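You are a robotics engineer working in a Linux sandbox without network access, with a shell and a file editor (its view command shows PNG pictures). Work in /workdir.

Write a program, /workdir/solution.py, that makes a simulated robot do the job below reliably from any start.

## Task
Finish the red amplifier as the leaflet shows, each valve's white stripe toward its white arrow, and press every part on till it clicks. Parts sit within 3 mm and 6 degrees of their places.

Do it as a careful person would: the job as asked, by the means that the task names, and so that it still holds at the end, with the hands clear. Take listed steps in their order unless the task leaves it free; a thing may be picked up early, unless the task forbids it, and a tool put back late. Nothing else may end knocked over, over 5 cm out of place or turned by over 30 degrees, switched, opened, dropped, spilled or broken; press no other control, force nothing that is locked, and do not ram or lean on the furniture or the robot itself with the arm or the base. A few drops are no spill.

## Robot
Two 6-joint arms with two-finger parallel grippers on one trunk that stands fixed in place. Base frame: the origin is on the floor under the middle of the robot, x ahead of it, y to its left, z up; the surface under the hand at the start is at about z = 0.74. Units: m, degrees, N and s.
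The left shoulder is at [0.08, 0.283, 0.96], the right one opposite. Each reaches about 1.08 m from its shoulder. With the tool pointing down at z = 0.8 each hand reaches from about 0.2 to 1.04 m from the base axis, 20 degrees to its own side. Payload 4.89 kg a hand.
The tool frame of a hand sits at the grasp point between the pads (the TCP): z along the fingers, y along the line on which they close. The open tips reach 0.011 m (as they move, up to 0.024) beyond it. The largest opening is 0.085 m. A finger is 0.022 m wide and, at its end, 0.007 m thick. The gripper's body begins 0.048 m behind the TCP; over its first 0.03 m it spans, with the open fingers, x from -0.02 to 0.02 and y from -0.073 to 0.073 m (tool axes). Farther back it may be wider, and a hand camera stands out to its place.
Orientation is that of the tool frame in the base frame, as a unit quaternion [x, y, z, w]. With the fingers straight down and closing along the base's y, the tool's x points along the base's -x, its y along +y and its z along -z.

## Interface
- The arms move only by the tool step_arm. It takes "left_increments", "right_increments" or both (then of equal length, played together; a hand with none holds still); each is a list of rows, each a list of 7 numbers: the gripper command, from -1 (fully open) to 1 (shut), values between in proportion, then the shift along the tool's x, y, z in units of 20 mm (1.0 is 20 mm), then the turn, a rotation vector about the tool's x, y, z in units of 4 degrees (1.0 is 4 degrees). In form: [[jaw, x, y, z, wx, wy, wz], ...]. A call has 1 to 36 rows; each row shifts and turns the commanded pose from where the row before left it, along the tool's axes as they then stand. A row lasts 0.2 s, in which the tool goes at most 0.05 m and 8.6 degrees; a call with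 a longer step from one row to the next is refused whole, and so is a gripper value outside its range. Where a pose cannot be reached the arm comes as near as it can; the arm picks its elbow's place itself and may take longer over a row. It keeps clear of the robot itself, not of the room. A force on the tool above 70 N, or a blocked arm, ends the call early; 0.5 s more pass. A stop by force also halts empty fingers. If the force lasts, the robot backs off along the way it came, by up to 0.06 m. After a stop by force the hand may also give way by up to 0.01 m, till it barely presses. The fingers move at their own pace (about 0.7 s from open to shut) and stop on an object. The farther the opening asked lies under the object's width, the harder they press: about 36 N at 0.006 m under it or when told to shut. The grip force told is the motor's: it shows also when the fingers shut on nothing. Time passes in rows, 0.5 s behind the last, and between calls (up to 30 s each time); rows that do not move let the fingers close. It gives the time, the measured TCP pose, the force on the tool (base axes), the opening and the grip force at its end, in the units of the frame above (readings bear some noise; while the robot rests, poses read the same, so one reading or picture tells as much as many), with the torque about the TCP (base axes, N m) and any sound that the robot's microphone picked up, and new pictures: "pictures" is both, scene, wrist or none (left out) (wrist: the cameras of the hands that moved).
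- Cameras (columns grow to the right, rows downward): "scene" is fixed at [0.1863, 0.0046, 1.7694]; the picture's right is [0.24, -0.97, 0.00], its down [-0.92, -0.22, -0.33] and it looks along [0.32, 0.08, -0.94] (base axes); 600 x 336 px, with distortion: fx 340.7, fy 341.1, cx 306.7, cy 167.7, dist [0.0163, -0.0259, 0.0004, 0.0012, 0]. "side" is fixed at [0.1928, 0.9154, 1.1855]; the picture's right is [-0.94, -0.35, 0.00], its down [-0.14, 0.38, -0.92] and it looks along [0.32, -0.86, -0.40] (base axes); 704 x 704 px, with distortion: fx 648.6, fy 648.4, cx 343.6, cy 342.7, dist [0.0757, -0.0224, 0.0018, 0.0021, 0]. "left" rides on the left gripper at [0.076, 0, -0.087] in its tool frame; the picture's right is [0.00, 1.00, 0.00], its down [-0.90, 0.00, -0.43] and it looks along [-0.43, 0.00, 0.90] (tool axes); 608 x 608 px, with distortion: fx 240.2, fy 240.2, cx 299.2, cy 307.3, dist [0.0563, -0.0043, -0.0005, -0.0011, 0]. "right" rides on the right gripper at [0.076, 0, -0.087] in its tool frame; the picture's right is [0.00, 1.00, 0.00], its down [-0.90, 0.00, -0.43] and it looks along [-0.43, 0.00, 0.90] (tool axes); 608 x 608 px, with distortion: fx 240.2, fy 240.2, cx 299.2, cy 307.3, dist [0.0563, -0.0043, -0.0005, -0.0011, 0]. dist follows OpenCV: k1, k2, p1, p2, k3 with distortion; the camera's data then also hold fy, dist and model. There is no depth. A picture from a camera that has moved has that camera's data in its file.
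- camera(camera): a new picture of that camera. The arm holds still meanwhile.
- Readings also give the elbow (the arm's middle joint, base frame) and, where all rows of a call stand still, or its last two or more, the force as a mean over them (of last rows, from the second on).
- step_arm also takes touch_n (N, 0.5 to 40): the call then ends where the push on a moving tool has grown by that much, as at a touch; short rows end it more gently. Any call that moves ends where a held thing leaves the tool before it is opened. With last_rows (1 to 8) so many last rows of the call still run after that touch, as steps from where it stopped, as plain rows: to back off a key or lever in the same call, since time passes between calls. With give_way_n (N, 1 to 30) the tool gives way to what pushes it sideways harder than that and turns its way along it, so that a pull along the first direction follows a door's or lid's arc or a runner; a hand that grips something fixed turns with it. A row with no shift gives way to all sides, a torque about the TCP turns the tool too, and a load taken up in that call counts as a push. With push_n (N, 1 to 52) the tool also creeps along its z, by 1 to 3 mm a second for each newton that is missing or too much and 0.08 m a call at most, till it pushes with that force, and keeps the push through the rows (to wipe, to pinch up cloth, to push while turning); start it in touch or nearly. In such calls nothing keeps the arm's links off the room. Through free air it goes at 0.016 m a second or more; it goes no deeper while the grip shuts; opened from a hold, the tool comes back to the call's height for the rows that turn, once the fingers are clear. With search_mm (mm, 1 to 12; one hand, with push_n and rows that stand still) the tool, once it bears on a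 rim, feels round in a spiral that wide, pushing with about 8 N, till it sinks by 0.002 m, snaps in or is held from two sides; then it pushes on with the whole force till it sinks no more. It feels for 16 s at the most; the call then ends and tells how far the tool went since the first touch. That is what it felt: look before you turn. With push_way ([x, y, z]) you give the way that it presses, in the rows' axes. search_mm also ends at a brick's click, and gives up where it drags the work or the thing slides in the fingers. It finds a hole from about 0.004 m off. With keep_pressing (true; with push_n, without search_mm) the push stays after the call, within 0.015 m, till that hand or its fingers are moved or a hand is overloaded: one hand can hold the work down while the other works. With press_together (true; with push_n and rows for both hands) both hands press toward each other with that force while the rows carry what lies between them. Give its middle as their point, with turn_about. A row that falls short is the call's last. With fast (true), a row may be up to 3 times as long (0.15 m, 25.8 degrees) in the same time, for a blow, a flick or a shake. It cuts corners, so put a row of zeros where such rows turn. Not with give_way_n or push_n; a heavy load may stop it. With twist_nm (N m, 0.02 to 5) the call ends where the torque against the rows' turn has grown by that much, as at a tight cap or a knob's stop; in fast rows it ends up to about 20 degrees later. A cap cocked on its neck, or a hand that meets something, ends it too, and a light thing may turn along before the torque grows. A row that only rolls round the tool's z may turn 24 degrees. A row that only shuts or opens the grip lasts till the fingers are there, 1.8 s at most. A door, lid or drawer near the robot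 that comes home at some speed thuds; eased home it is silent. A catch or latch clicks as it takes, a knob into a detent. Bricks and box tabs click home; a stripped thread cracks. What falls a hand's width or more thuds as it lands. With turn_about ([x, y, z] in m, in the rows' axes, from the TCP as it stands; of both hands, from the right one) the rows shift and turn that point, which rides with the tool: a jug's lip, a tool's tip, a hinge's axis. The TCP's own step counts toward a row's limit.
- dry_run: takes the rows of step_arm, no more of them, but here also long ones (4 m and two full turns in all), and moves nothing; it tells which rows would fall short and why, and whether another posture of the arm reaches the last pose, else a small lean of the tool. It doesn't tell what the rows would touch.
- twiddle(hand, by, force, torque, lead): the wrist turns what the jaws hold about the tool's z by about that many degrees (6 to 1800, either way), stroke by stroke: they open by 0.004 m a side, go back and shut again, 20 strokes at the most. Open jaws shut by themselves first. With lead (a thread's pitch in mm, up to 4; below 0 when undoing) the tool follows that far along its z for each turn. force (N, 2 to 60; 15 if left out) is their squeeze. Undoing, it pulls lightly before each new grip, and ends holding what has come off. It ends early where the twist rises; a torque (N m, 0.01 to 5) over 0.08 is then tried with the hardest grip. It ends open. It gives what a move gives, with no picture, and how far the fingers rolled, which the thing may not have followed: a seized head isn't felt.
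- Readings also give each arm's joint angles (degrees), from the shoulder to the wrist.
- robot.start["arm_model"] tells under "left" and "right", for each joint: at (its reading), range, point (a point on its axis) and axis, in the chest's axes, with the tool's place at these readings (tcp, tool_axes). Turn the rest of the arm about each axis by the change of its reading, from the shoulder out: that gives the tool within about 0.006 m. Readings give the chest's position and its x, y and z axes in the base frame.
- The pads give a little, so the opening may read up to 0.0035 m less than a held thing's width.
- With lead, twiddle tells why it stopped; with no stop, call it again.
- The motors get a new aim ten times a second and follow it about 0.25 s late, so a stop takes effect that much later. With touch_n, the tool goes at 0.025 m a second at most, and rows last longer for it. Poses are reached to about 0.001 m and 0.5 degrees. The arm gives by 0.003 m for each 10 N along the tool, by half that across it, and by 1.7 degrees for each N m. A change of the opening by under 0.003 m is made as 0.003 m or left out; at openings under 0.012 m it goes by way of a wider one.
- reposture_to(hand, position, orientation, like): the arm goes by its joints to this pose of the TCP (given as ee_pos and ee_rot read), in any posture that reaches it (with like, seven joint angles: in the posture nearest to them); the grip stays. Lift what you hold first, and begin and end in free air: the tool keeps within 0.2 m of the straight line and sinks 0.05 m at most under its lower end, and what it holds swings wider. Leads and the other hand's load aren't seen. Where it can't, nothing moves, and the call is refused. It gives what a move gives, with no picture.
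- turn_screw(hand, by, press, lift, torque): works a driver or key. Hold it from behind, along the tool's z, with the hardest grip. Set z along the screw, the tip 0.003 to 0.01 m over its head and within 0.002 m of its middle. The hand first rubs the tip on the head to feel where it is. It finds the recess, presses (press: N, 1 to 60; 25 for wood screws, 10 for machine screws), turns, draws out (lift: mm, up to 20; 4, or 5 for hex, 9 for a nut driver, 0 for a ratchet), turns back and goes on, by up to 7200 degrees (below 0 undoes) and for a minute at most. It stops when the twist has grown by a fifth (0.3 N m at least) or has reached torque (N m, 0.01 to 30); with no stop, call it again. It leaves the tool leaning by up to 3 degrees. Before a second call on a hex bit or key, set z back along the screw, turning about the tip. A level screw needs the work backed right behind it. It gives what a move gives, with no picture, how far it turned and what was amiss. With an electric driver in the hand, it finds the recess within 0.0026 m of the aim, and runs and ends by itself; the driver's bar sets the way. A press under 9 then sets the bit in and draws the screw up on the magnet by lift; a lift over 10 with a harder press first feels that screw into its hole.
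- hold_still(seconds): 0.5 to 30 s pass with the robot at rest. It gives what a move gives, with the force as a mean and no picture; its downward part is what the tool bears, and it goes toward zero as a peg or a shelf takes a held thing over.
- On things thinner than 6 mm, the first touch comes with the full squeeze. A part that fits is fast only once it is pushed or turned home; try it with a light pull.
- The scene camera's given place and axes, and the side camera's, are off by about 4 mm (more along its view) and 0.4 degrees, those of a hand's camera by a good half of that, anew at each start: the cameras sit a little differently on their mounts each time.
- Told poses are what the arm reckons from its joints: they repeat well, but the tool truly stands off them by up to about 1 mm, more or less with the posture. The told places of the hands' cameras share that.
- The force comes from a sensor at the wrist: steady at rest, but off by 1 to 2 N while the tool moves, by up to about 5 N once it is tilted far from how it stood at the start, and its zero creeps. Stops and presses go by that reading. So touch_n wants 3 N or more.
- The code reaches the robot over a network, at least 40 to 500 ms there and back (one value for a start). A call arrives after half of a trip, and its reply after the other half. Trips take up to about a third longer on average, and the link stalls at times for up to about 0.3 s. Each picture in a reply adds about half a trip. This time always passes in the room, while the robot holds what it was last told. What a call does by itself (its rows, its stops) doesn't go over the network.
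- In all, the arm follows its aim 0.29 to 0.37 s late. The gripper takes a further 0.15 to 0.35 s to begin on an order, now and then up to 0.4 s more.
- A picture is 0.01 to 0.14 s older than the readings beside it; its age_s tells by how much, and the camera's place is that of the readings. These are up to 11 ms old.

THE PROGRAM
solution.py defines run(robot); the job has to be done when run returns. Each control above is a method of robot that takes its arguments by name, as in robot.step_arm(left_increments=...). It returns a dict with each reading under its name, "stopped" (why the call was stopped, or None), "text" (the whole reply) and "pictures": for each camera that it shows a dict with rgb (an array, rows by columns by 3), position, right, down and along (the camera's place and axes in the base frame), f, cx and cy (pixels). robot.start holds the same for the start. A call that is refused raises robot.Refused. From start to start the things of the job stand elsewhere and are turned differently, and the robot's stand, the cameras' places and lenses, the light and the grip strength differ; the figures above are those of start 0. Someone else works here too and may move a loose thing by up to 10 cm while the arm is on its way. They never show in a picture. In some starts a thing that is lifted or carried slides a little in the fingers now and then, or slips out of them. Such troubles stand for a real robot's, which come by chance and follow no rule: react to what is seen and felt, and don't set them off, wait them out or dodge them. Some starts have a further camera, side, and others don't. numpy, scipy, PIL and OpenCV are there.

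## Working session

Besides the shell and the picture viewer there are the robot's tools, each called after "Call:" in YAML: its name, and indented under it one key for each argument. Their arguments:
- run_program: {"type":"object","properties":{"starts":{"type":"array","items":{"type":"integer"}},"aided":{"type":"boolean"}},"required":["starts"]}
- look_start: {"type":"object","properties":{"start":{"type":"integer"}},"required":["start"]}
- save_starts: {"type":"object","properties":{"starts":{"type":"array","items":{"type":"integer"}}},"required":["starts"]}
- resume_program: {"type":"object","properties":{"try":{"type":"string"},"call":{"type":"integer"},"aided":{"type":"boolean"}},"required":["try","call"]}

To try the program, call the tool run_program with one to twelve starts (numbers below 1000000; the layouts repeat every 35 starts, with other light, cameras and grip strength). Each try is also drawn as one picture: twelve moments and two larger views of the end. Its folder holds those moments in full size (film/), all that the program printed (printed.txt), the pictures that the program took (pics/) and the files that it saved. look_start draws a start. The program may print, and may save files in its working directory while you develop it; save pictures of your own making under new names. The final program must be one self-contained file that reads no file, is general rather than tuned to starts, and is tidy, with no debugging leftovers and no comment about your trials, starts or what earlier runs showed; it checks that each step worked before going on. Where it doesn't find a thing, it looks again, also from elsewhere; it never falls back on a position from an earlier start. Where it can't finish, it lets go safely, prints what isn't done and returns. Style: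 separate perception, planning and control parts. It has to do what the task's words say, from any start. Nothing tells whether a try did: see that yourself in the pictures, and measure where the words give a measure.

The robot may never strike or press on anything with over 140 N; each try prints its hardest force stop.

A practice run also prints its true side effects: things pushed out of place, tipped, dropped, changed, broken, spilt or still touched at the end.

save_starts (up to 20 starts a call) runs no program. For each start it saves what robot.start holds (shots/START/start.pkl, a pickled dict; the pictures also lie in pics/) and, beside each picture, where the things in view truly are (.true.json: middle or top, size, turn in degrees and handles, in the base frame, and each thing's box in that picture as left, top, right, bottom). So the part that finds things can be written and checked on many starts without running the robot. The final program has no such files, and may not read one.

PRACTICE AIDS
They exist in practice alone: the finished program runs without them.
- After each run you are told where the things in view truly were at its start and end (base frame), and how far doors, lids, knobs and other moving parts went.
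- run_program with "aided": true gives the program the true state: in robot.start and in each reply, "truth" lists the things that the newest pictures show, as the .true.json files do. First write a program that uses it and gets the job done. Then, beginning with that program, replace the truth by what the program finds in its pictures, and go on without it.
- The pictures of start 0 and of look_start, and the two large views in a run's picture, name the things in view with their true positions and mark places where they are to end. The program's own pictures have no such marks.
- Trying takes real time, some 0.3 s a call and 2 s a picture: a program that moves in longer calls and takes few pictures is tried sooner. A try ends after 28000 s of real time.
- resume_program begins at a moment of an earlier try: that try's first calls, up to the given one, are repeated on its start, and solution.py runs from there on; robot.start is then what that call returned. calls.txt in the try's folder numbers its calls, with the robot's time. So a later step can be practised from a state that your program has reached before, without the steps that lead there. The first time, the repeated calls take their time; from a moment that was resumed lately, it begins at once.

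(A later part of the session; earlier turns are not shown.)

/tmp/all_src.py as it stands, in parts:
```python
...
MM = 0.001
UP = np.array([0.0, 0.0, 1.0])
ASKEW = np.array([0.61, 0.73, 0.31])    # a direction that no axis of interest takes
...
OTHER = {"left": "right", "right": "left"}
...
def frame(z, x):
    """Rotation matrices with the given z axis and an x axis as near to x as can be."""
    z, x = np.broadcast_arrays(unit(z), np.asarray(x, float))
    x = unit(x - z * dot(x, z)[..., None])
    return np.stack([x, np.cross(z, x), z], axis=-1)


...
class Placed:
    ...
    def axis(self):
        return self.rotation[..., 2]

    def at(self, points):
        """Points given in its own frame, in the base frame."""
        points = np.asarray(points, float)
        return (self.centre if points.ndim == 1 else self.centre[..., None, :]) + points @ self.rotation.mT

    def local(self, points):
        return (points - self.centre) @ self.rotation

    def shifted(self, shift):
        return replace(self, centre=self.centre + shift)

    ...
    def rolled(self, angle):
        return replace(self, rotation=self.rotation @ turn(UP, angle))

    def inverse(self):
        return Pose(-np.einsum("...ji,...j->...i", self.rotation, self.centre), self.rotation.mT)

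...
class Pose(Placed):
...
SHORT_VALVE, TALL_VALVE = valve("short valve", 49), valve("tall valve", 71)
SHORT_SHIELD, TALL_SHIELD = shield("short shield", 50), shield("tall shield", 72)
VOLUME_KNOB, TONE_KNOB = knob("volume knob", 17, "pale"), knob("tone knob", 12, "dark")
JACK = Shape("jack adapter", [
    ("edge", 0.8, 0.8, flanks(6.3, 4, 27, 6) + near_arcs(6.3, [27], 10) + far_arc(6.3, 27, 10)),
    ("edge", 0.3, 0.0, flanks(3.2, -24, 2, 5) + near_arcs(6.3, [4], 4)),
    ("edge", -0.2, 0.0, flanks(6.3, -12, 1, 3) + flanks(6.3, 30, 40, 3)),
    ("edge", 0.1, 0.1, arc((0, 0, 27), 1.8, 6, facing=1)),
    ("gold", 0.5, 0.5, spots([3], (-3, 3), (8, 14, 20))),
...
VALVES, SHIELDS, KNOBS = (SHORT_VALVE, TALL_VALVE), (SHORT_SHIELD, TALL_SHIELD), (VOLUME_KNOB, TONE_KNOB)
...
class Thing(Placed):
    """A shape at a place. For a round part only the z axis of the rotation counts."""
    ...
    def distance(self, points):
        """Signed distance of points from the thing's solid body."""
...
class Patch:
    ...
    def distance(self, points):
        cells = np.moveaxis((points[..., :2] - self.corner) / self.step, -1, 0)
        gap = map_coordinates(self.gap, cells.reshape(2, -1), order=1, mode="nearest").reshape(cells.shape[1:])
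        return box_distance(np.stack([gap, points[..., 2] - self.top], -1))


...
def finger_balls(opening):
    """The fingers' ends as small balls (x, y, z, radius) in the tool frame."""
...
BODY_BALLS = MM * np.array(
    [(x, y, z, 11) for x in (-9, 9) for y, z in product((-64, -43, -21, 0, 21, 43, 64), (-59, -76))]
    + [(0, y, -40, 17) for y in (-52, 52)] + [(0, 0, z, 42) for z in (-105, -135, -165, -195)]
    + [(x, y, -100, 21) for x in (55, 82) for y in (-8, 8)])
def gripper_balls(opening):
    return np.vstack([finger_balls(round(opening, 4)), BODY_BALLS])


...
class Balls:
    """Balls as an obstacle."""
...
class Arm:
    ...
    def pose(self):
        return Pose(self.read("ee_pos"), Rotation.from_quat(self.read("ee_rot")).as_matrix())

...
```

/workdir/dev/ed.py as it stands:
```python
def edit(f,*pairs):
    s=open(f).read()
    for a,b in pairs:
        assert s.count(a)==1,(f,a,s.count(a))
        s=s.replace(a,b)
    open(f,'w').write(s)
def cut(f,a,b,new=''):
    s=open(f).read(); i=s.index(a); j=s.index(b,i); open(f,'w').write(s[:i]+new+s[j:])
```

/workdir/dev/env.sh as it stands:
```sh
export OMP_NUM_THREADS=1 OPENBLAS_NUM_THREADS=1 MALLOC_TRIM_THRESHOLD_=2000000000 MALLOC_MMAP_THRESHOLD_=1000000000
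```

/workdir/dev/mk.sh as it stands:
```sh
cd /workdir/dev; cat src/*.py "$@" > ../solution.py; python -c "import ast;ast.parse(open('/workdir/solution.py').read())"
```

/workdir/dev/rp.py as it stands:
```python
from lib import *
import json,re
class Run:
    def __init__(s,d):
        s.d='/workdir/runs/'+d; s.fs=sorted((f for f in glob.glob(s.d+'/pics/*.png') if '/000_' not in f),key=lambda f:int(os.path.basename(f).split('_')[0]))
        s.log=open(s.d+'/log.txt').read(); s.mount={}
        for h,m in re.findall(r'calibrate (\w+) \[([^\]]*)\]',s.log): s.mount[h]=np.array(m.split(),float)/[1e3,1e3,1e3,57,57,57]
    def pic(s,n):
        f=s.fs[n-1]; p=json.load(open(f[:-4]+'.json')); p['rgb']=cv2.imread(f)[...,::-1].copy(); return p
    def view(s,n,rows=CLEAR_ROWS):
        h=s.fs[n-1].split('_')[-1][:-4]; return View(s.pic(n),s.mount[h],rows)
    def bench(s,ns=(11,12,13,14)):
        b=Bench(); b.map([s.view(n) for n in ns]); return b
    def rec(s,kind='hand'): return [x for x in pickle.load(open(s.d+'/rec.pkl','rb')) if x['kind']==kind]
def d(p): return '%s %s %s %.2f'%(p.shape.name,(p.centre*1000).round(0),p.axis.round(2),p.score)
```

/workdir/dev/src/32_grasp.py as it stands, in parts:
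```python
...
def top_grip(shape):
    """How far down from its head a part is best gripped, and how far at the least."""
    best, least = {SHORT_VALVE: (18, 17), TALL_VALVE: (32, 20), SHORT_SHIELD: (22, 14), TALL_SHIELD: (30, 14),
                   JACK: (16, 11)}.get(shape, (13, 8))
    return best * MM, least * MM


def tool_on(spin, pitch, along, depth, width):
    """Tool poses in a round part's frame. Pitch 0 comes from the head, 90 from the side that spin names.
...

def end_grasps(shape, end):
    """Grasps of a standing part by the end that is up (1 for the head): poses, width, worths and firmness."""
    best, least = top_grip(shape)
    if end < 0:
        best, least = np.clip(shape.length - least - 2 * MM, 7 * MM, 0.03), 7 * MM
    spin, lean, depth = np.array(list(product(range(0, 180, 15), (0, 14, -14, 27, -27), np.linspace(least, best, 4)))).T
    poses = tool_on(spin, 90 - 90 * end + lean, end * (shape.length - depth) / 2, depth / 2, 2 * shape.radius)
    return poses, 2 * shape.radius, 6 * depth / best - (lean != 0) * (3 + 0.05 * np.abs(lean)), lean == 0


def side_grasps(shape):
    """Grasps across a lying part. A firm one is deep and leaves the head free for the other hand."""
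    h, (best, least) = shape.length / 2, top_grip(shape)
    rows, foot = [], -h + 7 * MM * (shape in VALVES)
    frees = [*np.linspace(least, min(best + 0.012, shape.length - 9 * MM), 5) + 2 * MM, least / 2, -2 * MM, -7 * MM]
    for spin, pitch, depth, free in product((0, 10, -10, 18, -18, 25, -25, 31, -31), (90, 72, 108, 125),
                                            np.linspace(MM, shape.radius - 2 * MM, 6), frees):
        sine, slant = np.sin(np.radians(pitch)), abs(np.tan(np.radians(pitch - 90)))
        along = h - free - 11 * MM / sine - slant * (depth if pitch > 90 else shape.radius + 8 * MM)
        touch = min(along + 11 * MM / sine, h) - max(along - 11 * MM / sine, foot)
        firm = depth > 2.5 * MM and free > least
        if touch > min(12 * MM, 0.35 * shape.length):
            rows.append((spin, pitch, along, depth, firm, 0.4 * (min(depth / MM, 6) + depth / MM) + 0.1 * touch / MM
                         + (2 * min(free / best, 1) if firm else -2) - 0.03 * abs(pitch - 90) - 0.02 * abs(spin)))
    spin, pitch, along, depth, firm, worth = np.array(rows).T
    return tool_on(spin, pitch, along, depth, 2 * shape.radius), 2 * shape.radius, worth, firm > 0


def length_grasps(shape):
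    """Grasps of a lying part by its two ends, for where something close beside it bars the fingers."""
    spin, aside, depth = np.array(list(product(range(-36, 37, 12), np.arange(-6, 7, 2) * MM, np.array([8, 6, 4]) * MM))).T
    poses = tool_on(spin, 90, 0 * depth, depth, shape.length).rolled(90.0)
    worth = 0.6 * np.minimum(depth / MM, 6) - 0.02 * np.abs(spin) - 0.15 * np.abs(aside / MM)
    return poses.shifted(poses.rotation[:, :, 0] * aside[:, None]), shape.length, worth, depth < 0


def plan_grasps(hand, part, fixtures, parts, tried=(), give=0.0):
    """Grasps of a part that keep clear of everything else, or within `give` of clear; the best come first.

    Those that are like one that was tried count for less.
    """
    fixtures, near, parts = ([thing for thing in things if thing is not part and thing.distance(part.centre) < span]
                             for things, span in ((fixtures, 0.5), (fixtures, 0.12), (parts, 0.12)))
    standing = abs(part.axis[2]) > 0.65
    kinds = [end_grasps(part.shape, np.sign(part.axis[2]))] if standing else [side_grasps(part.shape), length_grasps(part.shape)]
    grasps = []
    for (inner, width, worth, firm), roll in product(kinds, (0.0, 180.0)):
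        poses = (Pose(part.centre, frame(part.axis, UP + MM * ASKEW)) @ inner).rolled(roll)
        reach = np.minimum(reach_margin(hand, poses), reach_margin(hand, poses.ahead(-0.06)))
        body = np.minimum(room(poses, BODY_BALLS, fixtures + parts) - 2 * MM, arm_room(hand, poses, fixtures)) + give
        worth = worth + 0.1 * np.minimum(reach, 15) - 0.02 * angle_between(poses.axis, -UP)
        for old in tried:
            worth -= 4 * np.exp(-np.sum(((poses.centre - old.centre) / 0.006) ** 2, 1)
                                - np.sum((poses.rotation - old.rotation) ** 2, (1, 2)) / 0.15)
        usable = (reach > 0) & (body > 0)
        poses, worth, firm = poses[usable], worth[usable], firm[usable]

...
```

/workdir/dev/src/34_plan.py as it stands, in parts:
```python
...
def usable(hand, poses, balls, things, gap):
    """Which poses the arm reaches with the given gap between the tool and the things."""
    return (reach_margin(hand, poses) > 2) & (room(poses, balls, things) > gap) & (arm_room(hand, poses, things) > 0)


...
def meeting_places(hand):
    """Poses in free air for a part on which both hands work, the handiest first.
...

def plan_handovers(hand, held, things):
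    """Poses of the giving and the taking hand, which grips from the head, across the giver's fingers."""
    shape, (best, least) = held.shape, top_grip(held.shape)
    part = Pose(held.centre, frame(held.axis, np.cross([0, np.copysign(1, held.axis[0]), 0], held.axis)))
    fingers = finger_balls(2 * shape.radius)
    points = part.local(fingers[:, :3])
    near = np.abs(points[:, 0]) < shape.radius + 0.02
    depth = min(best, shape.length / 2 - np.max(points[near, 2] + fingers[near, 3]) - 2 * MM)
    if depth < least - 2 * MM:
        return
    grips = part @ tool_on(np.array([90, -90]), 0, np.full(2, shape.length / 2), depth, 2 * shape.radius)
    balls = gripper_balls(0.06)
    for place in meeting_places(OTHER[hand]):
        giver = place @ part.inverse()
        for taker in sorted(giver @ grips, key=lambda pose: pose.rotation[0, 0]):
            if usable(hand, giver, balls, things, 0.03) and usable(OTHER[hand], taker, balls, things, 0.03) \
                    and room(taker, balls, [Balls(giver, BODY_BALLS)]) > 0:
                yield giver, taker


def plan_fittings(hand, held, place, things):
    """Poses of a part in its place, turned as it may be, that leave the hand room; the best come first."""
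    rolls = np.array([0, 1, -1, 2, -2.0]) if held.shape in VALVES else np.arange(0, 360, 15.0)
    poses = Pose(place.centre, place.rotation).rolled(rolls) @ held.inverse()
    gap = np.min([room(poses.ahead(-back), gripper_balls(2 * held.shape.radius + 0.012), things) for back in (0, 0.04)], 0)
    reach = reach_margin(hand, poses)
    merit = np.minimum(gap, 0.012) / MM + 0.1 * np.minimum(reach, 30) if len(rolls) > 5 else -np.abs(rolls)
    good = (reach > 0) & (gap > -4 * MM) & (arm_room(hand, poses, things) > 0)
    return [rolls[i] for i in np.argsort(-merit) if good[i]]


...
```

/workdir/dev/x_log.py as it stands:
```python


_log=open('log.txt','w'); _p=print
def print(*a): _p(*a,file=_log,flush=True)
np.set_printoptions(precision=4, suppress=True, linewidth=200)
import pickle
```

```bash
cd /workdir/dev; . ./env.sh; cp -r src src_bak4; cat > /tmp/e.py <<'E'
from ed import *
f='src/32_grasp.py'
cut(f,'def end_grasps','def plan_grasps','''def end_grasps(shape, end):
    """Grasps of a standing part by the end that is up (1 for the head): poses, width, worths and firmness."""
    best, least = top_grip(shape)
    if end < 0:
        best, least = np.clip(shape.length - least - 2 * MM, 7 * MM, 0.03), 7 * MM
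    spin, lean, depth = np.array(list(product(range(0, 360, 15), (0, 14, -14, 27, -27), np.linspace(least, best, 4)))).T
    poses = tool_on(spin, 90 - 90 * end + lean, end * (shape.length - depth) / 2, depth / 2, 2 * shape.radius)
    return poses, 2 * shape.radius, 6 * depth / best - (lean != 0) * (3 + 0.05 * np.abs(lean)), lean == 0


def second_grips(held):
    """How a second hand can grip a part from its head, across the fingers of the first.

    Return the part turned so that its x axis points to the first hand, the grip's depth, and the tool's poses.
    """
    shape, (best, least) = held.shape, top_grip(held.shape)
    part = Pose(held.centre, frame(held.axis, np.cross([0, np.copysign(1, held.axis[0]), 0], held.axis)))
    fingers = finger_balls(2 * shape.radius)
    points, radii = part.local(fingers[:, :3]), fingers[:, 3]
    in_the_way = (np.abs(points[:, 0]) < shape.radius + 0.02) & (np.abs(points[:, 1]) - radii < 17.5 * MM)
    depth = min(best, shape.length / 2 - np.max((points[:, 2] + radii)[in_the_way], initial=-1) - 2 * MM)
    grips = part @ tool_on(np.array([90, -90]), 0, np.full(2, shape.length / 2), depth, 2 * shape.radius)
    balls, body = gripper_balls(2 * shape.radius + 0.02), Balls(Pose(np.zeros(3), np.eye(3)), BODY_BALLS)
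    gaps = np.min(body.distance(grips.at(balls[:, :3])) - balls[:, 3], axis=-1)
    return part, depth, grips[(gaps > 0) & (depth > least - 2 * MM)]


@lru_cache
def side_grasps(shape):
    """Grasps across a lying part. A firm one is deep and leaves the head free for the other hand."""
    h, (best, least) = shape.length / 2, top_grip(shape)
    rows, foot, width = [], -h + 7 * MM * (shape in VALVES), 2 * shape.radius
    frees = [*np.linspace(least, min(best + 0.012, shape.length - 9 * MM), 5) + 2 * MM, least / 2, -2 * MM, -7 * MM]
    depths = np.unique(np.minimum(np.arange(1, 15, 2.6) * MM, shape.radius - 2 * MM))
    for pitch, depth, free, roll in product((90, 72, 108, 125), depths, frees, (0.0, 180.0)):
        sine, slant = np.sin(np.radians(pitch)), abs(np.tan(np.radians(pitch - 90)))
        along = h - free - 11 * MM / sine - slant * (depth if pitch > 90 else shape.radius + 8 * MM)
        touch = min(along + 11 * MM / sine, h) - max(along - 11 * MM / sine, foot)
        if touch > min(12 * MM, 0.35 * shape.length):
            held = tool_on(0, pitch, along, depth, width).rolled(roll).inverse() @ Thing(shape, np.zeros(3), np.eye(3))
            _, second, grips = second_grips(held)
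            firm = depth > 2.5 * MM and second > least - 0.5 * MM and len(grips.centre) > 0
            worth = (0.4 * (min(depth / MM, 6) + depth / MM) + 0.1 * touch / MM - 0.03 * abs(pitch - 90)
                     + (2 * second / best if firm else -3))
            rows += [(spin, pitch, roll, along, depth, firm, worth - 0.02 * abs(spin))
                     for spin in (0, 10, -10, 18, -18, 25, -25, 31, -31)]
    spin, pitch, roll, along, depth, firm, worth = np.array(rows).T
    return tool_on(spin, pitch, along, depth, width).rolled(roll), width, worth, firm > 0


def length_grasps(shape):
    """Grasps of a lying part by its two ends, for where something close beside it bars the fingers."""
    spin, roll, aside, depth = np.array(list(product(range(-36, 37, 12), (90, 270), range(-6, 7, 2), (8, 6, 4)))).T
    poses = tool_on(spin, 90, 0 * depth, depth * MM, shape.length).rolled(roll)
    worth = 0.6 * np.minimum(depth, 6) - 0.02 * np.abs(spin) - 0.15 * np.abs(aside)
    return poses.shifted(poses.rotation[:, :, 0] * aside[:, None] * MM), shape.length, worth, depth < 0


''')
edit(f,('''    for (inner, width, worth, firm), roll in product(kinds, (0.0, 180.0)):
        poses = (Pose(part.centre, frame(part.axis, UP + MM * ASKEW)) @ inner).rolled(roll)
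''','''    for inner, width, worth, firm in kinds:
        poses = Pose(part.centre, frame(part.axis, UP + MM * ASKEW)) @ inner
'''))
f='src/34_plan.py'
cut(f,'def plan_handovers','def plan_fittings','''def plan_handovers(hand, held, things):
    """Poses of the giving and the taking hand."""
    part, _, grips = second_grips(held)
    balls = gripper_balls(0.06)
    for place in meeting_places(OTHER[hand]):
        giver = place @ part.inverse()
        for taker in sorted(giver @ grips, key=lambda pose: pose.rotation[0, 0]):
            if usable(hand, giver, balls, things, 0.03) and usable(OTHER[hand], taker, balls, things, 0.03):
                yield giver, taker


''')
E
python /tmp/e.py; sh mk.sh; cat > t58.py <<'E'
from rp import *
import time
r=Run('028_start32'); b=r.bench()
for sh in (VOLUME_KNOB,TONE_KNOB,SHORT_SHIELD,TALL_SHIELD,SHORT_VALVE,TALL_VALVE,JACK):
    t=time.time(); poses,w,worth,firm=side_grasps(sh); print(sh.name,len(firm),firm.sum(),'%.1fs'%(time.time()-t))
    k=Thing(sh,np.zeros(3),np.eye(3))
    seen=set(); zero=0
    for i in np.argsort(-worth):
        if not firm[i]: continue
        held=poses[i].inverse()@k
        key=tuple((held.centre*1000).round())+tuple(held.axis.round(1))
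        if key in seen: continue
        seen.add(key)
        n=len(list(islice(plan_handovers('left',held,b.things),2))); zero+=n==0
        if (n==0 and zero<3 or len(seen)<6): print('  %.1f'%worth[i],(held.centre*1000).round(1),held.axis.round(2),n,'%.1f'%(second_grips(held)[1]*1000))
        if len(seen)>40: break
    print('  zero',zero,'of',len(seen))
E
time python t58.py
```

```text
volume knob 945 243 0.0sTraceback (most recent call last):
  File "/tmp/e.py", line 1, in <module>
    from ed import *
ModuleNotFoundError: No module named 'ed'
Traceback (most recent call last):
  File "/workdir/dev/t58.py", line 15, in <module>
    if (n==0 and zero<3 or len(seen)<6): print('  %.1f'%worth[i],(held.centre*1000).round(1),held.axis.round(2),n,'%.1f'%(second_grips(held)[1]*1000))
                                                                                                                          ^^^^^^^^^^^^
NameError: name 'second_grips' is not defined

real	0m10.802s
user	0m10.052s
sys	0m0.586s
```

```bash
cd /workdir/dev; . ./env.sh; PYTHONPATH=. python /tmp/e.py && sh mk.sh && time python t58.py
```

```text
volume knob 1908 540 0.4s
  10.1 [13.   0.   9.4] [ 1.  0. -0.] 2 9.0
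  10.1 [-13.   -0.    9.4] [-1. -0. -0.] 2 9.0
  10.1 [-12.5  -0.    9.4] [-1. -0. -0.] 2 8.5
  10.1 [12.5  0.   9.4] [ 1.  0. -0.] 2 8.5
  9.0 [13.  0. 12.] [ 1.  0. -0.] 2 9.0
  zero 0 of 28
tone knob 1746 468 0.4s
  8.5 [13.   0.  14.2] [ 1.  0. -0.] 2 9.0
  8.5 [-13.   -0.   14.2] [-1. -0. -0.] 2 9.0
  8.5 [12.5  0.  14.2] [ 1.  0. -0.] 2 8.5
  8.5 [-12.5  -0.   14.2] [-1. -0. -0.] 2 8.5
  8.0 [13.   0.  15.4] [ 1.  0. -0.] 2 9.0
  zero 0 of 26
short shield 3042 1287 0.8s
  12.2 [-12.   -0.    9.6] [-1. -0. -0.] 2 22.0
  12.2 [12.   0.   9.6] [ 1.  0. -0.] 2 22.0
  11.9 [7.  0.  9.6] [ 1.  0. -0.] 2 19.0
  11.9 [-7.  -0.   9.6] [-1. -0. -0.] 2 19.0
  11.9 [17.   0.   9.6] [ 1.  0. -0.] 2 22.0
  zero 0 of 41
tall shield 3456 1575 1.1s
  12.2 [-12.   -0.    9.6] [-1. -0. -0.] 2 30.0
  12.2 [12.   0.   9.6] [ 1.  0. -0.] 2 30.0
  12.2 [-19.   -0.    9.6] [-1. -0. -0.] 2 30.0
  12.2 [19.   0.   9.6] [ 1.  0. -0.] 2 30.0
  12.1 [5.  0.  9.6] [ 1.  0. -0.] 2 28.0
  zero 0 of 41
short valve 1764 567 0.5s
  9.9 [ 5.5  0.  15.8] [ 1.  0. -0.] 2 17.0
  9.9 [-5.5 -0.  15.8] [-1. -0. -0.] 2 17.0
  9.8 [-8.7 -0.  15.8] [-1. -0. -0.] 2 18.0
  9.8 [ 8.7  0.  15.8] [ 1.  0. -0.] 2 18.0
  9.5 [-12.   -0.   15.8] [-1. -0. -0.] 2 18.0
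  zero 0 of 41
tall valve 2232 891 0.9s
  10.0 [-15.5  -0.   15.8] [-1. -0. -0.] 2 32.0
  10.0 [-9.5 -0.  15.8] [-1. -0. -0.] 2 32.0
  10.0 [15.5  0.  15.8] [ 1.  0. -0.] 2 32.0
  10.0 [ 9.5  0.  15.8] [ 1.  0. -0.] 2 32.0
  9.6 [-3.5 -0.  15.8] [-1. -0. -0.] 2 26.0
  zero 0 of 41
jack adapter 1728 612 0.6s
  7.6 [-14.   -0.   20.2] [-1. -0. -0.] 2 16.0
  7.6 [14.   0.  20.2] [ 1.  0. -0.] 2 16.0
  7.6 [ 5.5  0.  20.2] [ 1.  0. -0.] 2 16.0
  7.6 [-5.5 -0.  20.2] [-1. -0. -0.] 2 16.0
  7.6 [ 9.8  0.  20.2] [ 1.  0. -0.] 2 16.0
  zero 0 of 41
real	0m25.742s
user	0m25.374s
sys	0m0.429s
```

```bash
cd /workdir/dev; . ./env.sh; python - <<'E'
from ed import *
edit('src/32_grasp.py',("""                     + (2 * second / best if firm else -3))""","""                     - 0.02 * abs(along / MM) + (2 * second / best if firm else -3))"""))
E
sh mk.sh x_log.py x3.py
```

```text
(no output)
```

Call:
run_program:
  starts: [32,17,0,28,13,4]
  aided: true

```text
start 32: the program ran to its end; ended at 2259 s after 1138 calls; force stops 0; side effects: none; picture: runs/031_start32/film.png
truly, at the start (base frame, m): headphone amplifier middle [0.521, -0.034, 0.784], turned 176.0 degrees; short valve middle [0.577, 0.238, 0.75], turned 17.0 degrees; tall valve middle [0.579, 0.169, 0.75], turned -108.0 degrees; tall valve middle [0.373, 0.114, 0.75], turned -11.0 degrees; short valve shield middle [0.439, 0.078, 0.756], turned -92.0 degrees; tall valve shield middle [0.423, 0.299, 0.756], turned 98.0 degrees; tall valve shield middle [0.377, 0.196, 0.77], turned 69.0 degrees; volume knob middle [0.358, -0.302, 0.757], turned 133.0 degrees; tone knob middle [0.455, -0.319, 0.759], turned 34.0 degrees; jack adapter middle [0.537, -0.305, 0.779], turned -101.0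 degrees; knob board middle [0.468, -0.292, 0.761], turned -101.0 degrees; valve board middle [0.455, 0.205, 0.747], turned -90.0 degrees; amplifier leaflet middle [0.792, 0.001, 0.873], turned -99.0 degrees; recorder foot joint middle [0.38, 0.48, 0.762], turned -90.0 degrees
truly, at the end (base frame, m): headphone amplifier middle [0.521, -0.034, 0.784], turned 176.0 degrees; short valve middle [0.521, -0.041, 0.801], turned 175.0 degrees; tall valve middle [0.584, -0.046, 0.812], turned 177.0 degrees; tall valve middle [0.457, -0.037, 0.812], turned 177.0 degrees; short valve shield middle [0.521, -0.041, 0.808], turned 56.0 degrees; tall valve shield middle [0.584, -0.046, 0.819], turned 116.0 degrees; tall valve shield middle [0.457, -0.037, 0.819], turned -154.0 degrees; volume knob middle [0.588, 0.012, 0.794], turned 176.0 degrees; tone knob middle [0.524, 0.016, 0.794], turned -49.0 degrees; jack adapter middle [0.461, 0.021, 0.782], turned -123.0 degrees; recorder foot joint middle [0.38, 0.48, 0.762], turned -90.0 degrees; recorder head joint middle [0.38, 0.597, 0.763], turned -90.0 degrees; recorder middle joint middle [0.317, 0.555, 0.76], turned -90.0 degrees; recorder rest middle [0.35, 0.555, 0.746], turned -90.0 degrees; recorder case middle [0.535, 0.56, 0.749], turned -90.0 degrees; knob board middle [0.468, -0.292, 0.761], turned -101.0 degrees

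start 17: the program ran to its end; ended at 1640 s after 1021 calls; force stops 0; side effects: none; picture: runs/031_start17/film.png
truly, at the start (base frame, m): headphone amplifier middle [0.495, -0.082, 0.784], turned -129.0 degrees; short valve middle [0.62, 0.224, 0.75], turned 0.0 degrees; tall valve middle [0.475, 0.183, 0.782], turned -92.0 degrees; tall valve middle [0.667, 0.108, 0.75], turned -108.0 degrees; short valve shield middle [0.554, 0.144, 0.77], turned 5.0 degrees; tall valve shield middle [0.391, 0.098, 0.756], turned -172.0 degrees; tall valve shield middle [0.464, 0.343, 0.756], turned 98.0 degrees; volume knob middle [0.39, -0.362, 0.756], turned -48.0 degrees; tone knob middle [0.525, -0.302, 0.759], turned -131.0 degrees; jack adapter middle [0.564, -0.298, 0.779], turned -86.0 degrees; knob board middle [0.494, -0.303, 0.761], turned -86.0 degrees; valve board middle [0.543, 0.146, 0.747], turned -92.0 degrees; recorder foot joint middle [0.429, 0.43, 0.762], turned -90.0 degrees; amplifier leaflet middle [0.846, -0.127, 0.873], turned -86.0 degrees; recorder case middle [0.585, 0.51, 0.749], turned -90.0 degrees
truly, at the end (base frame, m): headphone amplifier middle [0.495, -0.082, 0.784], turned -129.0 degrees; short valve middle [0.5, -0.087, 0.801], turned -129.0 degrees; tall valve middle [0.54, -0.037, 0.812], turned -127.0 degrees; tall valve middle [0.46, -0.137, 0.812], turned -128.0 degrees; short valve shield middle [0.5, -0.087, 0.808], turned 82.0 degrees; tall valve shield middle [0.54, -0.037, 0.819], turned -41.0 degrees; tall valve shield middle [0.46, -0.137, 0.819], turned -172.0 degrees; volume knob middle [0.495, -0.001, 0.794], turned -35.0 degrees; tone knob middle [0.455, -0.051, 0.794], turned -54.0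 degrees; jack adapter middle [0.415, -0.1, 0.782], turned -53.0 degrees; recorder foot joint middle [0.429, 0.43, 0.762], turned -90.0 degrees; recorder head joint middle [0.429, 0.547, 0.763], turned -90.0 degrees; recorder middle joint middle [0.367, 0.505, 0.76], turned -90.0 degrees; recorder rest middle [0.4, 0.505, 0.746], turned -90.0 degrees; recorder case middle [0.585, 0.51, 0.749], turned -90.0 degrees; knob board middle [0.494, -0.303, 0.761], turned -86.0 degrees

start 0: the program ran to its end; ended at 3070 s after 1328 calls; force stops 0; side effects: none; picture: runs/031_start0/film.png
truly, at the start (base frame, m): headphone amplifier middle [0.414, -0.003, 0.784], turned 76.0 degrees; short valve middle [0.23, 0.256, 0.751], turned 0.0 degrees; tall valve middle [0.366, 0.146, 0.751], turned -90.0 degrees; tall valve middle [0.432, 0.346, 0.75], turned -7.0 degrees; short valve shield middle [0.594, 0.305, 0.756], turned -162.0 degrees; tall valve shield middle [0.36, 0.475, 0.756], turned 89.0 degrees; tall valve shield middle [0.498, 0.214, 0.77], turned -178.0 degrees; volume knob middle [0.44, -0.249, 0.759], turned -54.0 degrees; tone knob middle [0.525, -0.157, 0.752], turned 85.0 degrees; jack adapter middle [0.475, -0.205, 0.779], turned -90.0 degrees; amplifier leaflet middle [0.699, 0.11, 0.873], turned -95.0 degrees; knob board middle [0.405, -0.205, 0.761], turned -90.0 degrees; recorder case middle [0.485, 0.61, 0.749], turned -90.0 degrees; valve board middle [0.405, 0.255, 0.747], turned -90.0 degrees
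truly, at the end (base frame, m): headphone amplifier middle [0.414, -0.003, 0.784], turned 76.0 degrees; short valve middle [0.407, -0.001, 0.801], turned 73.0 degrees; tall valve middle [0.422, 0.061, 0.812], turned 72.0 degrees; tall valve middle [0.392, -0.063, 0.812], turned 73.0 degrees; short valve shield middle [0.407, -0.001, 0.808], turned 45.0 degrees; tall valve shield middle [0.392, -0.063, 0.819], turned -89.0 degrees; tall valve shield middle [0.422, 0.061, 0.819], turned 106.0 degrees; volume knob middle [0.448, -0.077, 0.794], turned -74.0 degrees; tone knob middle [0.463, -0.015, 0.794], turned 120.0 degrees; jack adapter middle [0.479, 0.047, 0.782], turned 148.0 degrees; recorder foot joint middle [0.33, 0.53, 0.762], turned -90.0 degrees; recorder case middle [0.485, 0.61, 0.749], turned -90.0 degrees; recorder head joint middle [0.33, 0.647, 0.763], turned -90.0 degrees; recorder middle joint middle [0.267, 0.605, 0.76], turned -90.0 degrees; recorder rest middle [0.3, 0.605, 0.746], turned -90.0 degrees; valve board middle [0.405, 0.255, 0.747], turned -90.0 degrees

start 28: the program ran to its end; ended at 2083 s after 1140 calls; force stops 0; side effects: none; picture: runs/031_start28/film.png
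truly, at the start (base frame, m): headphone amplifier middle [0.456, -0.053, 0.784], turned -173.0 degrees; short valve middle [0.405, 0.24, 0.771], turned -90.0 degrees; tall valve middle [0.503, 0.299, 0.75], turned 73.0 degrees; tall valve middle [0.475, 0.24, 0.782], turned -90.0 degrees; short valve shield middle [0.44, 0.099, 0.756], turned -68.0 degrees; tall valve shield middle [0.336, 0.193, 0.77], turned -7.0 degrees; tall valve shield middle [0.527, 0.141, 0.766], turned -23.0 degrees; volume knob middle [0.327, -0.308, 0.757], turned -142.0 degrees; tone knob middle [0.497, -0.276, 0.749], turned 119.0 degrees; jack adapter middle [0.453, -0.268, 0.779], turned -102.0 degrees; amplifier leaflet middle [0.722, 0.092, 0.873], turned -98.0 degrees; knob board middle [0.385, -0.254, 0.761], turned -102.0 degrees; recorder case middle [0.485, 0.56, 0.749], turned -90.0 degrees; valve board middle [0.405, 0.205, 0.747], turned -90.0 degrees
truly, at the end (base frame, m): headphone amplifier middle [0.456, -0.053, 0.784], turned -173.0 degrees; short valve middle [0.457, -0.06, 0.801], turned -174.0 degrees; tall valve middle [0.394, -0.068, 0.812], turned -173.0 degrees; tall valve middle [0.521, -0.052, 0.812], turned -172.0 degrees; short valve shield middle [0.457, -0.06, 0.808], turned 143.0 degrees; tall valve shield middle [0.521, -0.052, 0.819], turned 22.0 degrees; tall valve shield middle [0.394, -0.068, 0.819], turned 157.0 degrees; volume knob middle [0.513, 0.005, 0.794], turned -172.0 degrees; tone knob middle [0.45, -0.003, 0.794], turned 109.0 degrees; jack adapter middle [0.387, -0.011, 0.782], turned -100.0 degrees; recorder foot joint middle [0.33, 0.48, 0.762], turned -90.0 degrees; recorder head joint middle [0.33, 0.597, 0.763], turned -90.0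 degrees; recorder case middle [0.485, 0.56, 0.749], turned -90.0 degrees; recorder middle joint middle [0.267, 0.555, 0.76], turned -90.0 degrees; recorder rest middle [0.3, 0.555, 0.746], turned -90.0 degrees; knob board middle [0.385, -0.254, 0.761], turned -102.0 degrees

start 13: the program ran to its end; ended at 175 s after 102 calls; force stops 0; side effects: none; picture: runs/031_start13/film.png
truly, at the start (base frame, m): headphone amplifier middle [0.714, -0.125, 0.784], turned -146.0 degrees; short valve middle [0.829, 0.134, 0.771], turned -143.0 degrees; tall valve middle [0.787, 0.19, 0.782], turned -143.0 degrees; tall valve middle [0.871, 0.078, 0.782], turned -143.0 degrees; short valve shield middle [0.807, 0.057, 0.77], turned 163.0 degrees; tall valve shield middle [0.706, 0.134, 0.77], turned 47.0 degrees; tall valve shield middle [0.895, 0.273, 0.756], turned -147.0 degrees; volume knob middle [0.44, -0.22, 0.759], turned 141.0 degrees; tone knob middle [0.451, -0.136, 0.759], turned -44.0 degrees; jack adapter middle [0.502, -0.213, 0.779], turned -129.0 degrees; valve board middle [0.801, 0.113, 0.747], turned -143.0 degrees; knob board middle [0.447, -0.169, 0.761], turned -129.0 degrees; recorder foot joint middle [0.961, 0.354, 0.762], turned -135.0 degrees; amplifier leaflet middle [0.874, -0.324, 0.873], turned -144.0 degrees; recorder middle joint middle [0.97, 0.451, 0.76], turned -135.0 degrees
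truly, at the end (base frame, m): headphone amplifier middle [0.714, -0.125, 0.784], turned -146.0 degrees; short valve middle [0.829, 0.134, 0.771], turned -143.0 degrees; tall valve middle [0.787, 0.19, 0.782], turned -143.0 degrees; tall valve middle [0.871, 0.078, 0.782], turned -143.0 degrees; short valve shield middle [0.807, 0.057, 0.77], turned 163.0 degrees; tall valve shield middle [0.706, 0.134, 0.77], turned 47.0 degrees; tall valve shield middle [0.895, 0.273, 0.756], turned -147.0 degrees; volume knob middle [0.44, -0.22, 0.759], turned 141.0 degrees; tone knob middle [0.451, -0.136, 0.759], turned -44.0 degrees; jack adapter middle [0.502, -0.213, 0.779], turned -129.0 degrees

start 4: the program ran to its end; ended at 1598 s after 870 calls; force stops 0; side effects: none; picture: runs/031_start4/film.png
truly, at the start (base frame, m): headphone amplifier middle [0.49, -0.125, 0.784], turned -163.0 degrees; short valve middle [0.555, 0.14, 0.771], turned -90.0 degrees; tall valve middle [0.436, 0.132, 0.75], turned 179.0 degrees; tall valve middle [0.6, 0.188, 0.75], turned -2.0 degrees; short valve shield middle [0.566, 0.04, 0.77], turned 49.0 degrees; tall valve shield middle [0.597, 0.115, 0.77], turned -153.0 degrees; tall valve shield middle [0.635, 0.044, 0.77], turned 115.0 degrees; volume knob middle [0.666, -0.305, 0.754], turned -35.0 degrees; tone knob middle [0.512, -0.358, 0.759], turned 28.0 degrees; jack adapter middle [0.613, -0.352, 0.779], turned -100.0 degrees; valve board middle [0.555, 0.105, 0.747], turned -90.0 degrees; knob board middle [0.544, -0.34, 0.761], turned -100.0 degrees; recorder foot joint middle [0.479, 0.38, 0.762], turned -90.0 degrees; recorder case middle [0.635, 0.46, 0.749], turned -90.0 degrees;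 amplifier leaflet middle [0.894, -0.098, 0.873], turned -95.0 degrees; recorder rest middle [0.45, 0.455, 0.746], turned -90.0 degrees
truly, at the end (base frame, m): headphone amplifier middle [0.49, -0.125, 0.784], turned -163.0 degrees; short valve middle [0.492, -0.132, 0.801], turned -166.0 degrees; tall valve middle [0.554, -0.113, 0.812], turned -161.0 degrees; tall valve middle [0.431, -0.151, 0.812], turned -164.0 degrees; short valve shield middle [0.492, -0.132, 0.808], turned 137.0 degrees; tall valve shield middle [0.554, -0.113, 0.819], turned 122.0 degrees; tall valve shield middle [0.431, -0.151, 0.819], turned 122.0 degrees; volume knob middle [0.537, -0.058, 0.794], turned 37.0 degrees; tone knob middle [0.475, -0.077, 0.794], turned 31.0 degrees; jack adapter middle [0.414, -0.095, 0.782], turned -101.0 degrees; recorder middle joint middle [0.417, 0.455, 0.76], turned -90.0 degrees; recorder head joint middle [0.48, 0.497, 0.763], turned -90.0 degrees; recorder rest middle [0.45, 0.455, 0.746], turned -90.0 degrees; recorder foot joint middle [0.479, 0.38, 0.762], turned -90.0 degrees; knob board middle [0.544, -0.34, 0.761], turned -100.0 degrees; recorder case middle [0.635, 0.46, 0.749], turned -90.0 degrees
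```

```bash
cd /workdir/dev; python sl.py 031_start13 | head -40; cat ../runs/031_start13/log.txt | cut -c1-200 | head -30; python sl.py 031_start32 031_start17 031_start28 031_start4 | head -150
```

```text
== 031_start13
 [0-16 p4 t19] map_table 1.15 0.94 0.77 1.29 wall 1.137 err [-1.2 -3.5] 0.0
Setback: the left arm found no clear way.
the left arm found no clear way
the left arm found no clear way
the left arm found no clear way
 [56-59 p14 t112] recover 
Setback: the left arm found no clear way.
the left arm found no clear way
the left arm found no clear way
the left arm found no clear way
 [59-62 p14 t117] recover 
Setback: the left arm found no clear way.
the left arm found no clear way
the left arm found no clear way
the left arm fell short
 [62-65 p14 t122] recover 
Setback: the left arm found no clear way.
the left arm fell short
the left arm fell short
the left arm fell short
 [65-68 p14 t126] recover 
Setback: the left arm found no clear way.
the left arm fell short
the left arm fell short
the left arm fell short
 [68-71 p14 t130] recover 
Setback: the left arm found no clear way.
the left arm fell short
the left arm fell short
the left arm fell short
 [71-74 p14 t134] recover 
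Setback: the left arm found no clear way.
the left arm fell short
the left arm fell short
the left arm fell short
 [74-77 p14 t138] recover 
Setback: the left arm found no clear way.
the left arm fell short
the left arm fell short
  [0-16 p4 t19] map_table 1.15 0.94 0.77 1.29 wall 1.137 err [-1.2 -3.5] 0.0
  [16-27 p7 t46] calibrate left [ 0.1  1.9  1.6 -0.2 -0.1 -0.1] err [0.3 0.1] 0.4
  [27-38 p10 t68] calibrate right [ 2.8 -1.3  1.1 -0.3  0.1  0. ] err [-0.2 -0.1] 0.2
  [38-54 p14 t93] map_table 1.25 0.94 0.88 1.38 wall 0.826 err [-0.   0.1] 0.2
Setback: the left arm found no clear way.
the left arm found no clear way
the left arm found no clear way
the left arm found no clear way
  [56-59 p14 t112] recover 
Setback: the left arm found no clear way.
the left arm found no clear way
the left arm found no clear way
the left arm found no clear way
  [59-62 p14 t117] recover 
Setback: the left arm found no clear way.
the left arm found no clear way
the left arm found no clear way
the left arm fell short
  [62-65 p14 t122] recover 
Setback: the left arm found no clear way.
the left arm fell short
the left arm fell short
the left arm fell short
  [65-68 p14 t126] recover 
Setback: the left arm found no clear way.
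the left arm fell short
the left arm fell short
the left arm fell short
  [68-71 p14 t130] recover 
Setback: the left arm found no clear way.
== 031_start32
 [90-95 p21 t214] put_down tall valve [635.2 324.9 752.2] [-1. -0.01 0. ] 0.30
 [105-117 p24 t268] pick left grasp w49 o60 m9.5 LOOSE axis [-0. -0. -1.] width 48.7
 [117-122 p24 t283] put_down short valve [529.6 369.7 750.6] [0.01 -1. -0. ] 0.30
 twist -5.0 0.80 true -4.1 [2. -0. -0.] 0
 twist -0.5 0.66 true -4.1 [2. -0. -0.] 0
 twist 3.0 0.71 true -1.1 [1. -0. -0.] 0
 twist -2.5 0.88 true 0.9 [-0. 1. -0.] 0
 twist 4.5 0.73 true 0.9 [-0. 1. -0.] 0
 [355-367 p59 t792] pick left grasp w71 o85 m10.6 LOOSE axis [-0. -0. -1.] width 70.7
 [367-373 p59 t810] put_down tall valve [515.8 370.1 750.5] [-0.49 -0.87 0. ] 0.30
 twist 4.5 0.74 true 0.8 [0. -0. -0.] 0
 [483-494 p77 t1060] pick left grasp w50 o66 m12.3 LOOSE axis [-0. -0. -1.] width 49.9
 [494-499 p77 t1081] put_down short shield [515.5 369.9 755.4] [0.87 -0.49 0. ] 0.30
 feel 36 True [0.3 -0. 18. ] [-1. 1. 4.]
 [678-679 p103 t1452] tug False
 [648-680 p103 t1454] fit False left tall shield
 seek [1. 2.7 -44.8] 
Setback: the left arm found no clear way.
 [927-932 p129 t1815] recover 
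 [932-946 p133 t1833] map_table 1.30 1.12 1.24 1.50 wall 0.948 err [-0.2 -1.1] 0.3
 [946-958 p137 t1854] search volume knob 1 tone knob 0.55 | jack adapter 0.48 | volume knob 0.26
 [970-986 p140 t1934] pick right grasp w34 o50 m8.2 LOOSE axis [0.19 -0.26 -0.95] width 34.1
 [986-992 p140 t1962] put_down volume knob [664.7 -335.1 748.7] [-0. -0. 1.] 0.30
 [1134-1137 p165 t2258] recover 
SEATED 9 -0,-0,1 yaw-1 | 0,1,1 yaw+1 | -0,0,1 yaw+1 | -0,-0,0 | 0,1,-0 | -0,0,-0 | 0,0,0 | 0,1,0 | -0,0,0
END real 1599 cpu 396 sim 2258 calls 1138 pics 166
== 031_start17
 [78-90 p21 t169] pick left grasp w49 o65 m11.0 LOOSE axis [-0. -0. -1.] width 48.8
 [90-95 p21 t182] put_down short valve [576.4 309.9 750.7] [0.86 0.51 0. ] 0.30
 twist -5.5 0.91 true -5.6 [-0. 1. -0.] 0
 twist -6.5 0.93 true -5.6 [-0. 1. -0.] 0
 twist -2.5 0.90 true 0.4 [-0. 1. -0.] 0
 twist -3.5 0.81 true 1.7 [0. 0. 1.] 0
 disc -1.4 -> -0.2
 twist -3.0 0.88 true -0.6 [-1. 0. -0.] 0
 feel 36 True [0.5 -0. 17.4] [2. 1. 3.]
 [566-567 p90 t1015] tug False
 [539-568 p90 t1016] fit False left tall shield
Setback: the left arm found no clear way.
 [811-815 p116 t1263] recover 
 [815-829 p120 t1275] map_table 1.13 1.05 1.01 1.46 wall 0.993 err [-1.1 -0.2] 0.4
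 [829-841 p124 t1291] search volume knob 1 volume knob 0.64 | tone knob 0.60 | jack adapter 0.52
 [852-867 p127 t1357] pick right grasp w34 o50 m8.4 LOOSE axis [0.17 -0.22 -0.96] width 33.1
 [867-872 p127 t1376] put_down volume knob [665.3 -410.2 749.1] [-0. 0. 1.] 0.30
 [1017-1020 p152 t1640] recover 
SEATED 9 1,0,1 yaw+0 | 1,-0,1 yaw+2 | 1,0,1 yaw+1 | 1,0,0 | 1,-0,-0 | 1,0,-0 | 1,0,0 | 1,0,0 | 0,0,0
END real 1325 cpu 335 sim 1640 calls 1021 pics 153
== 031_start28
 twist 1.5 0.63 true 0.0 [1. -0. -1.] 0
 twist 4.5 0.67 true 1.0 [-0. 0. 1.] 0
 [231-244 p47 t440] inspect left short valve [-34.7 0. 16.1] [-1. 0. -0.01] -0.05 x90 err [22.4 84.1 123.5] tilt 0 yaw -174.0
 [244-252 p47 t465] put_down short valve [589.8 -260. 749.7] [0.51 -0.86 0. ] 0.30
 [268-282 p55 t523] search tall valve 1 jack adapter 0.49 | tone knob 0.48 | tall shield 0.38 | tall shield 0.36 | short shield 0.36 | volume knob 0.33
 [282-296 p59 t567] search tall valve 2 tall shield 0.67 | short shield 0.40 | tone knob 0.39 | volume knob 0.36 | tall shield 0.35 | jack adapter 0.15 | tall valve 0.10
 [296-306 p62 t617] look_closely left NOT tall valve [846. 355.3 748.5] [-0.97 -0.23 -0.1 ] 0.10 err [325. 408.3 -63.5] tilt 0 yaw -172.0
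 [306-321 p65 t652] look_closely right NOT tall valve [406.5 -191.1 761.2] [0.05 0.98 0.2 ] 0.09 err [-176.5 57.9 11.2] tilt 90 yaw 31.0
 [321-336 p69 t679] search tall valve 3 tall shield 0.46 | tall valve 0.38 | tone knob 0.36 | tall shield 0.34 | volume knob 0.33 | short shield 0.22 | jack adapter 0.15
 [336-346 p72 t732] look_closely left NOT tall valve [887.3 763.1 752.1] [0.49 0.72 -0.48] 0.38 err [366.3 816.1 -59.9] tilt 0 yaw -172.0
 [346-356 p75 t785] look_closely left NOT tall valve [433.8 89.6 751.1] [0.92 0.4 -0.01] 0.30 err [-87.2 142.6 -60.9] tilt 0 yaw -172.0
 [356-367 p78 t806] look_closely left NOT tall valve [475.8 239.1 781.5] [0.01 0.01 1. ] 0.07 err [-45.2 292.1 -30.5] tilt 0 yaw -172.0
 [367-381 p82 t825] search tall valve 4 jack adapter 0.49 | volume knob 0.42 | tone knob 0.36 | tall shield 0.29 | short shield 0.26 | tall shield 0.16
 [381-393 p86 t868] search tall valve 5 tall valve 0.72 | volume knob 0.42 | jack adapter 0.41 | tone knob 0.40 | tall shield 0.29 | short shield 0.23 | tall shield 0.16
 [393-402 p89 t905] look_closely right NOT tall valve [392.8 -83.1 813. ] [-0.07 -0.29 0.95] 0.72 err [-128.2 -30.1 1. ] tilt 0 yaw -172.0
 [454-467 p100 t1017] inspect left tall valve [0.4 0. 29.3] [0. 0. -1.] 5.81 x76 err [0.1 0.5 -0.1] tilt 45 yaw -70.0
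 twist 3.0 0.88 true 0.0 [-0. 0. -0.] 0
 [500-512 p107 t1084] look_closely left NOT short shield [406. 52.6 793.9] [0.13 -0.84 -0.53] 0.23 err [-34. -46.4 37.9] tilt 90 yaw -68.0
 seek [-1.8 0.2 -12.5] 
 feel 36 True [0.8 0.5 18.1] [0. -1. 3.]
 [686-687 p133 t1431] tug False
 [655-688 p133 t1432] fit False left tall shield
 [715-727 p142 t1503] look_closely left NOT tall shield [838.7 308. 752.6] [0.93 0.03 0.37] 0.16 err [502.7 115. -17.4] tilt 90 yaw -7.0
Setback: the left arm found no clear way.
 [835-838 p142 t1548] recover 
 [838-853 p146 t1563] map_table 1.23 1.27 1.27 1.41 wall 0.898 err [0.4 -1.3] 0.1
 [853-867 p150 t1584] search tall shield 0 tall shield 0.67
 seek [-1. 2.9 -10.7] 
 [948-961 p167 t1748] search volume knob 0 volume knob 0.60 | jack adapter 0.46 | tone knob 0.36
 [973-989 p170 t1817] pick right grasp w34 o50 m8.2 LOOSE axis [-0.15 0.29 -0.95] width 34.1
 [989-994 p170 t1835] put_down volume knob [576. -334.9 748.7] [-0. -0. 1.] 0.30
 [1136-1139 p195 t2083] recover 
SEATED 9 -0,0,1 yaw-1 | -1,-0,1 yaw+1 | -1,0,1 yaw+0 | -0,0,0 | -1,-0,-0 | -1,0,-0 | 0,0,0 | -0,1,0 | -1,1,0
END real 1740 cpu 657 sim 2083 calls 1140 pics 196
== 031_start4
 [0-16 p4 t15] map_table 1.25 0.77 0.79 1.53 wall 1.048 err [-4.1 -3.6] -0.0
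 [153-165 p32 t319] pick left grasp w71 o85 m11.2 LOOSE axis [-0. 0. -1.] width 70.8
 [165-170 p32 t334] put_down tall valve [531. 264.9 750.9] [-0.86 -0.51 -0.01] 0.30
 twist -2.5 0.84 true 0.1 [-0. 0. 0.] 0
 twist -3.0 0.85 true 0.1 [-0. 0. 0.] 0
 twist -1.0 0.83 true 2.1 [0. -0. 0.] 0
 [297-306 p52 t585] pick left grasp w71 o85 m10.9 LOOSE axis [-0. -0. -1.] width 70.8
 [306-311 p52 t597] put_down tall valve [544.1 265.2 750.3] [0.01 -1. 0. ] 0.30
 feel 36 True [0.4 0.4 17.9] [-0. 0. 2.]
 [590-591 p93 t1122] tug False
 [559-592 p93 t1123] fit False left tall shield
 [866-869 p141 t1598] recover 
SEATED 9 0,0,1 yaw-3 | -1,0,1 yaw+2 | 0,1,1 yaw-1 | 0,0,0 | -1,0,-0 | 0,1,-0 | -1,1,0 | 0,1,0 | -0,0,0
END real 1187 cpu 284 sim 1598 calls 870 pics 142
```

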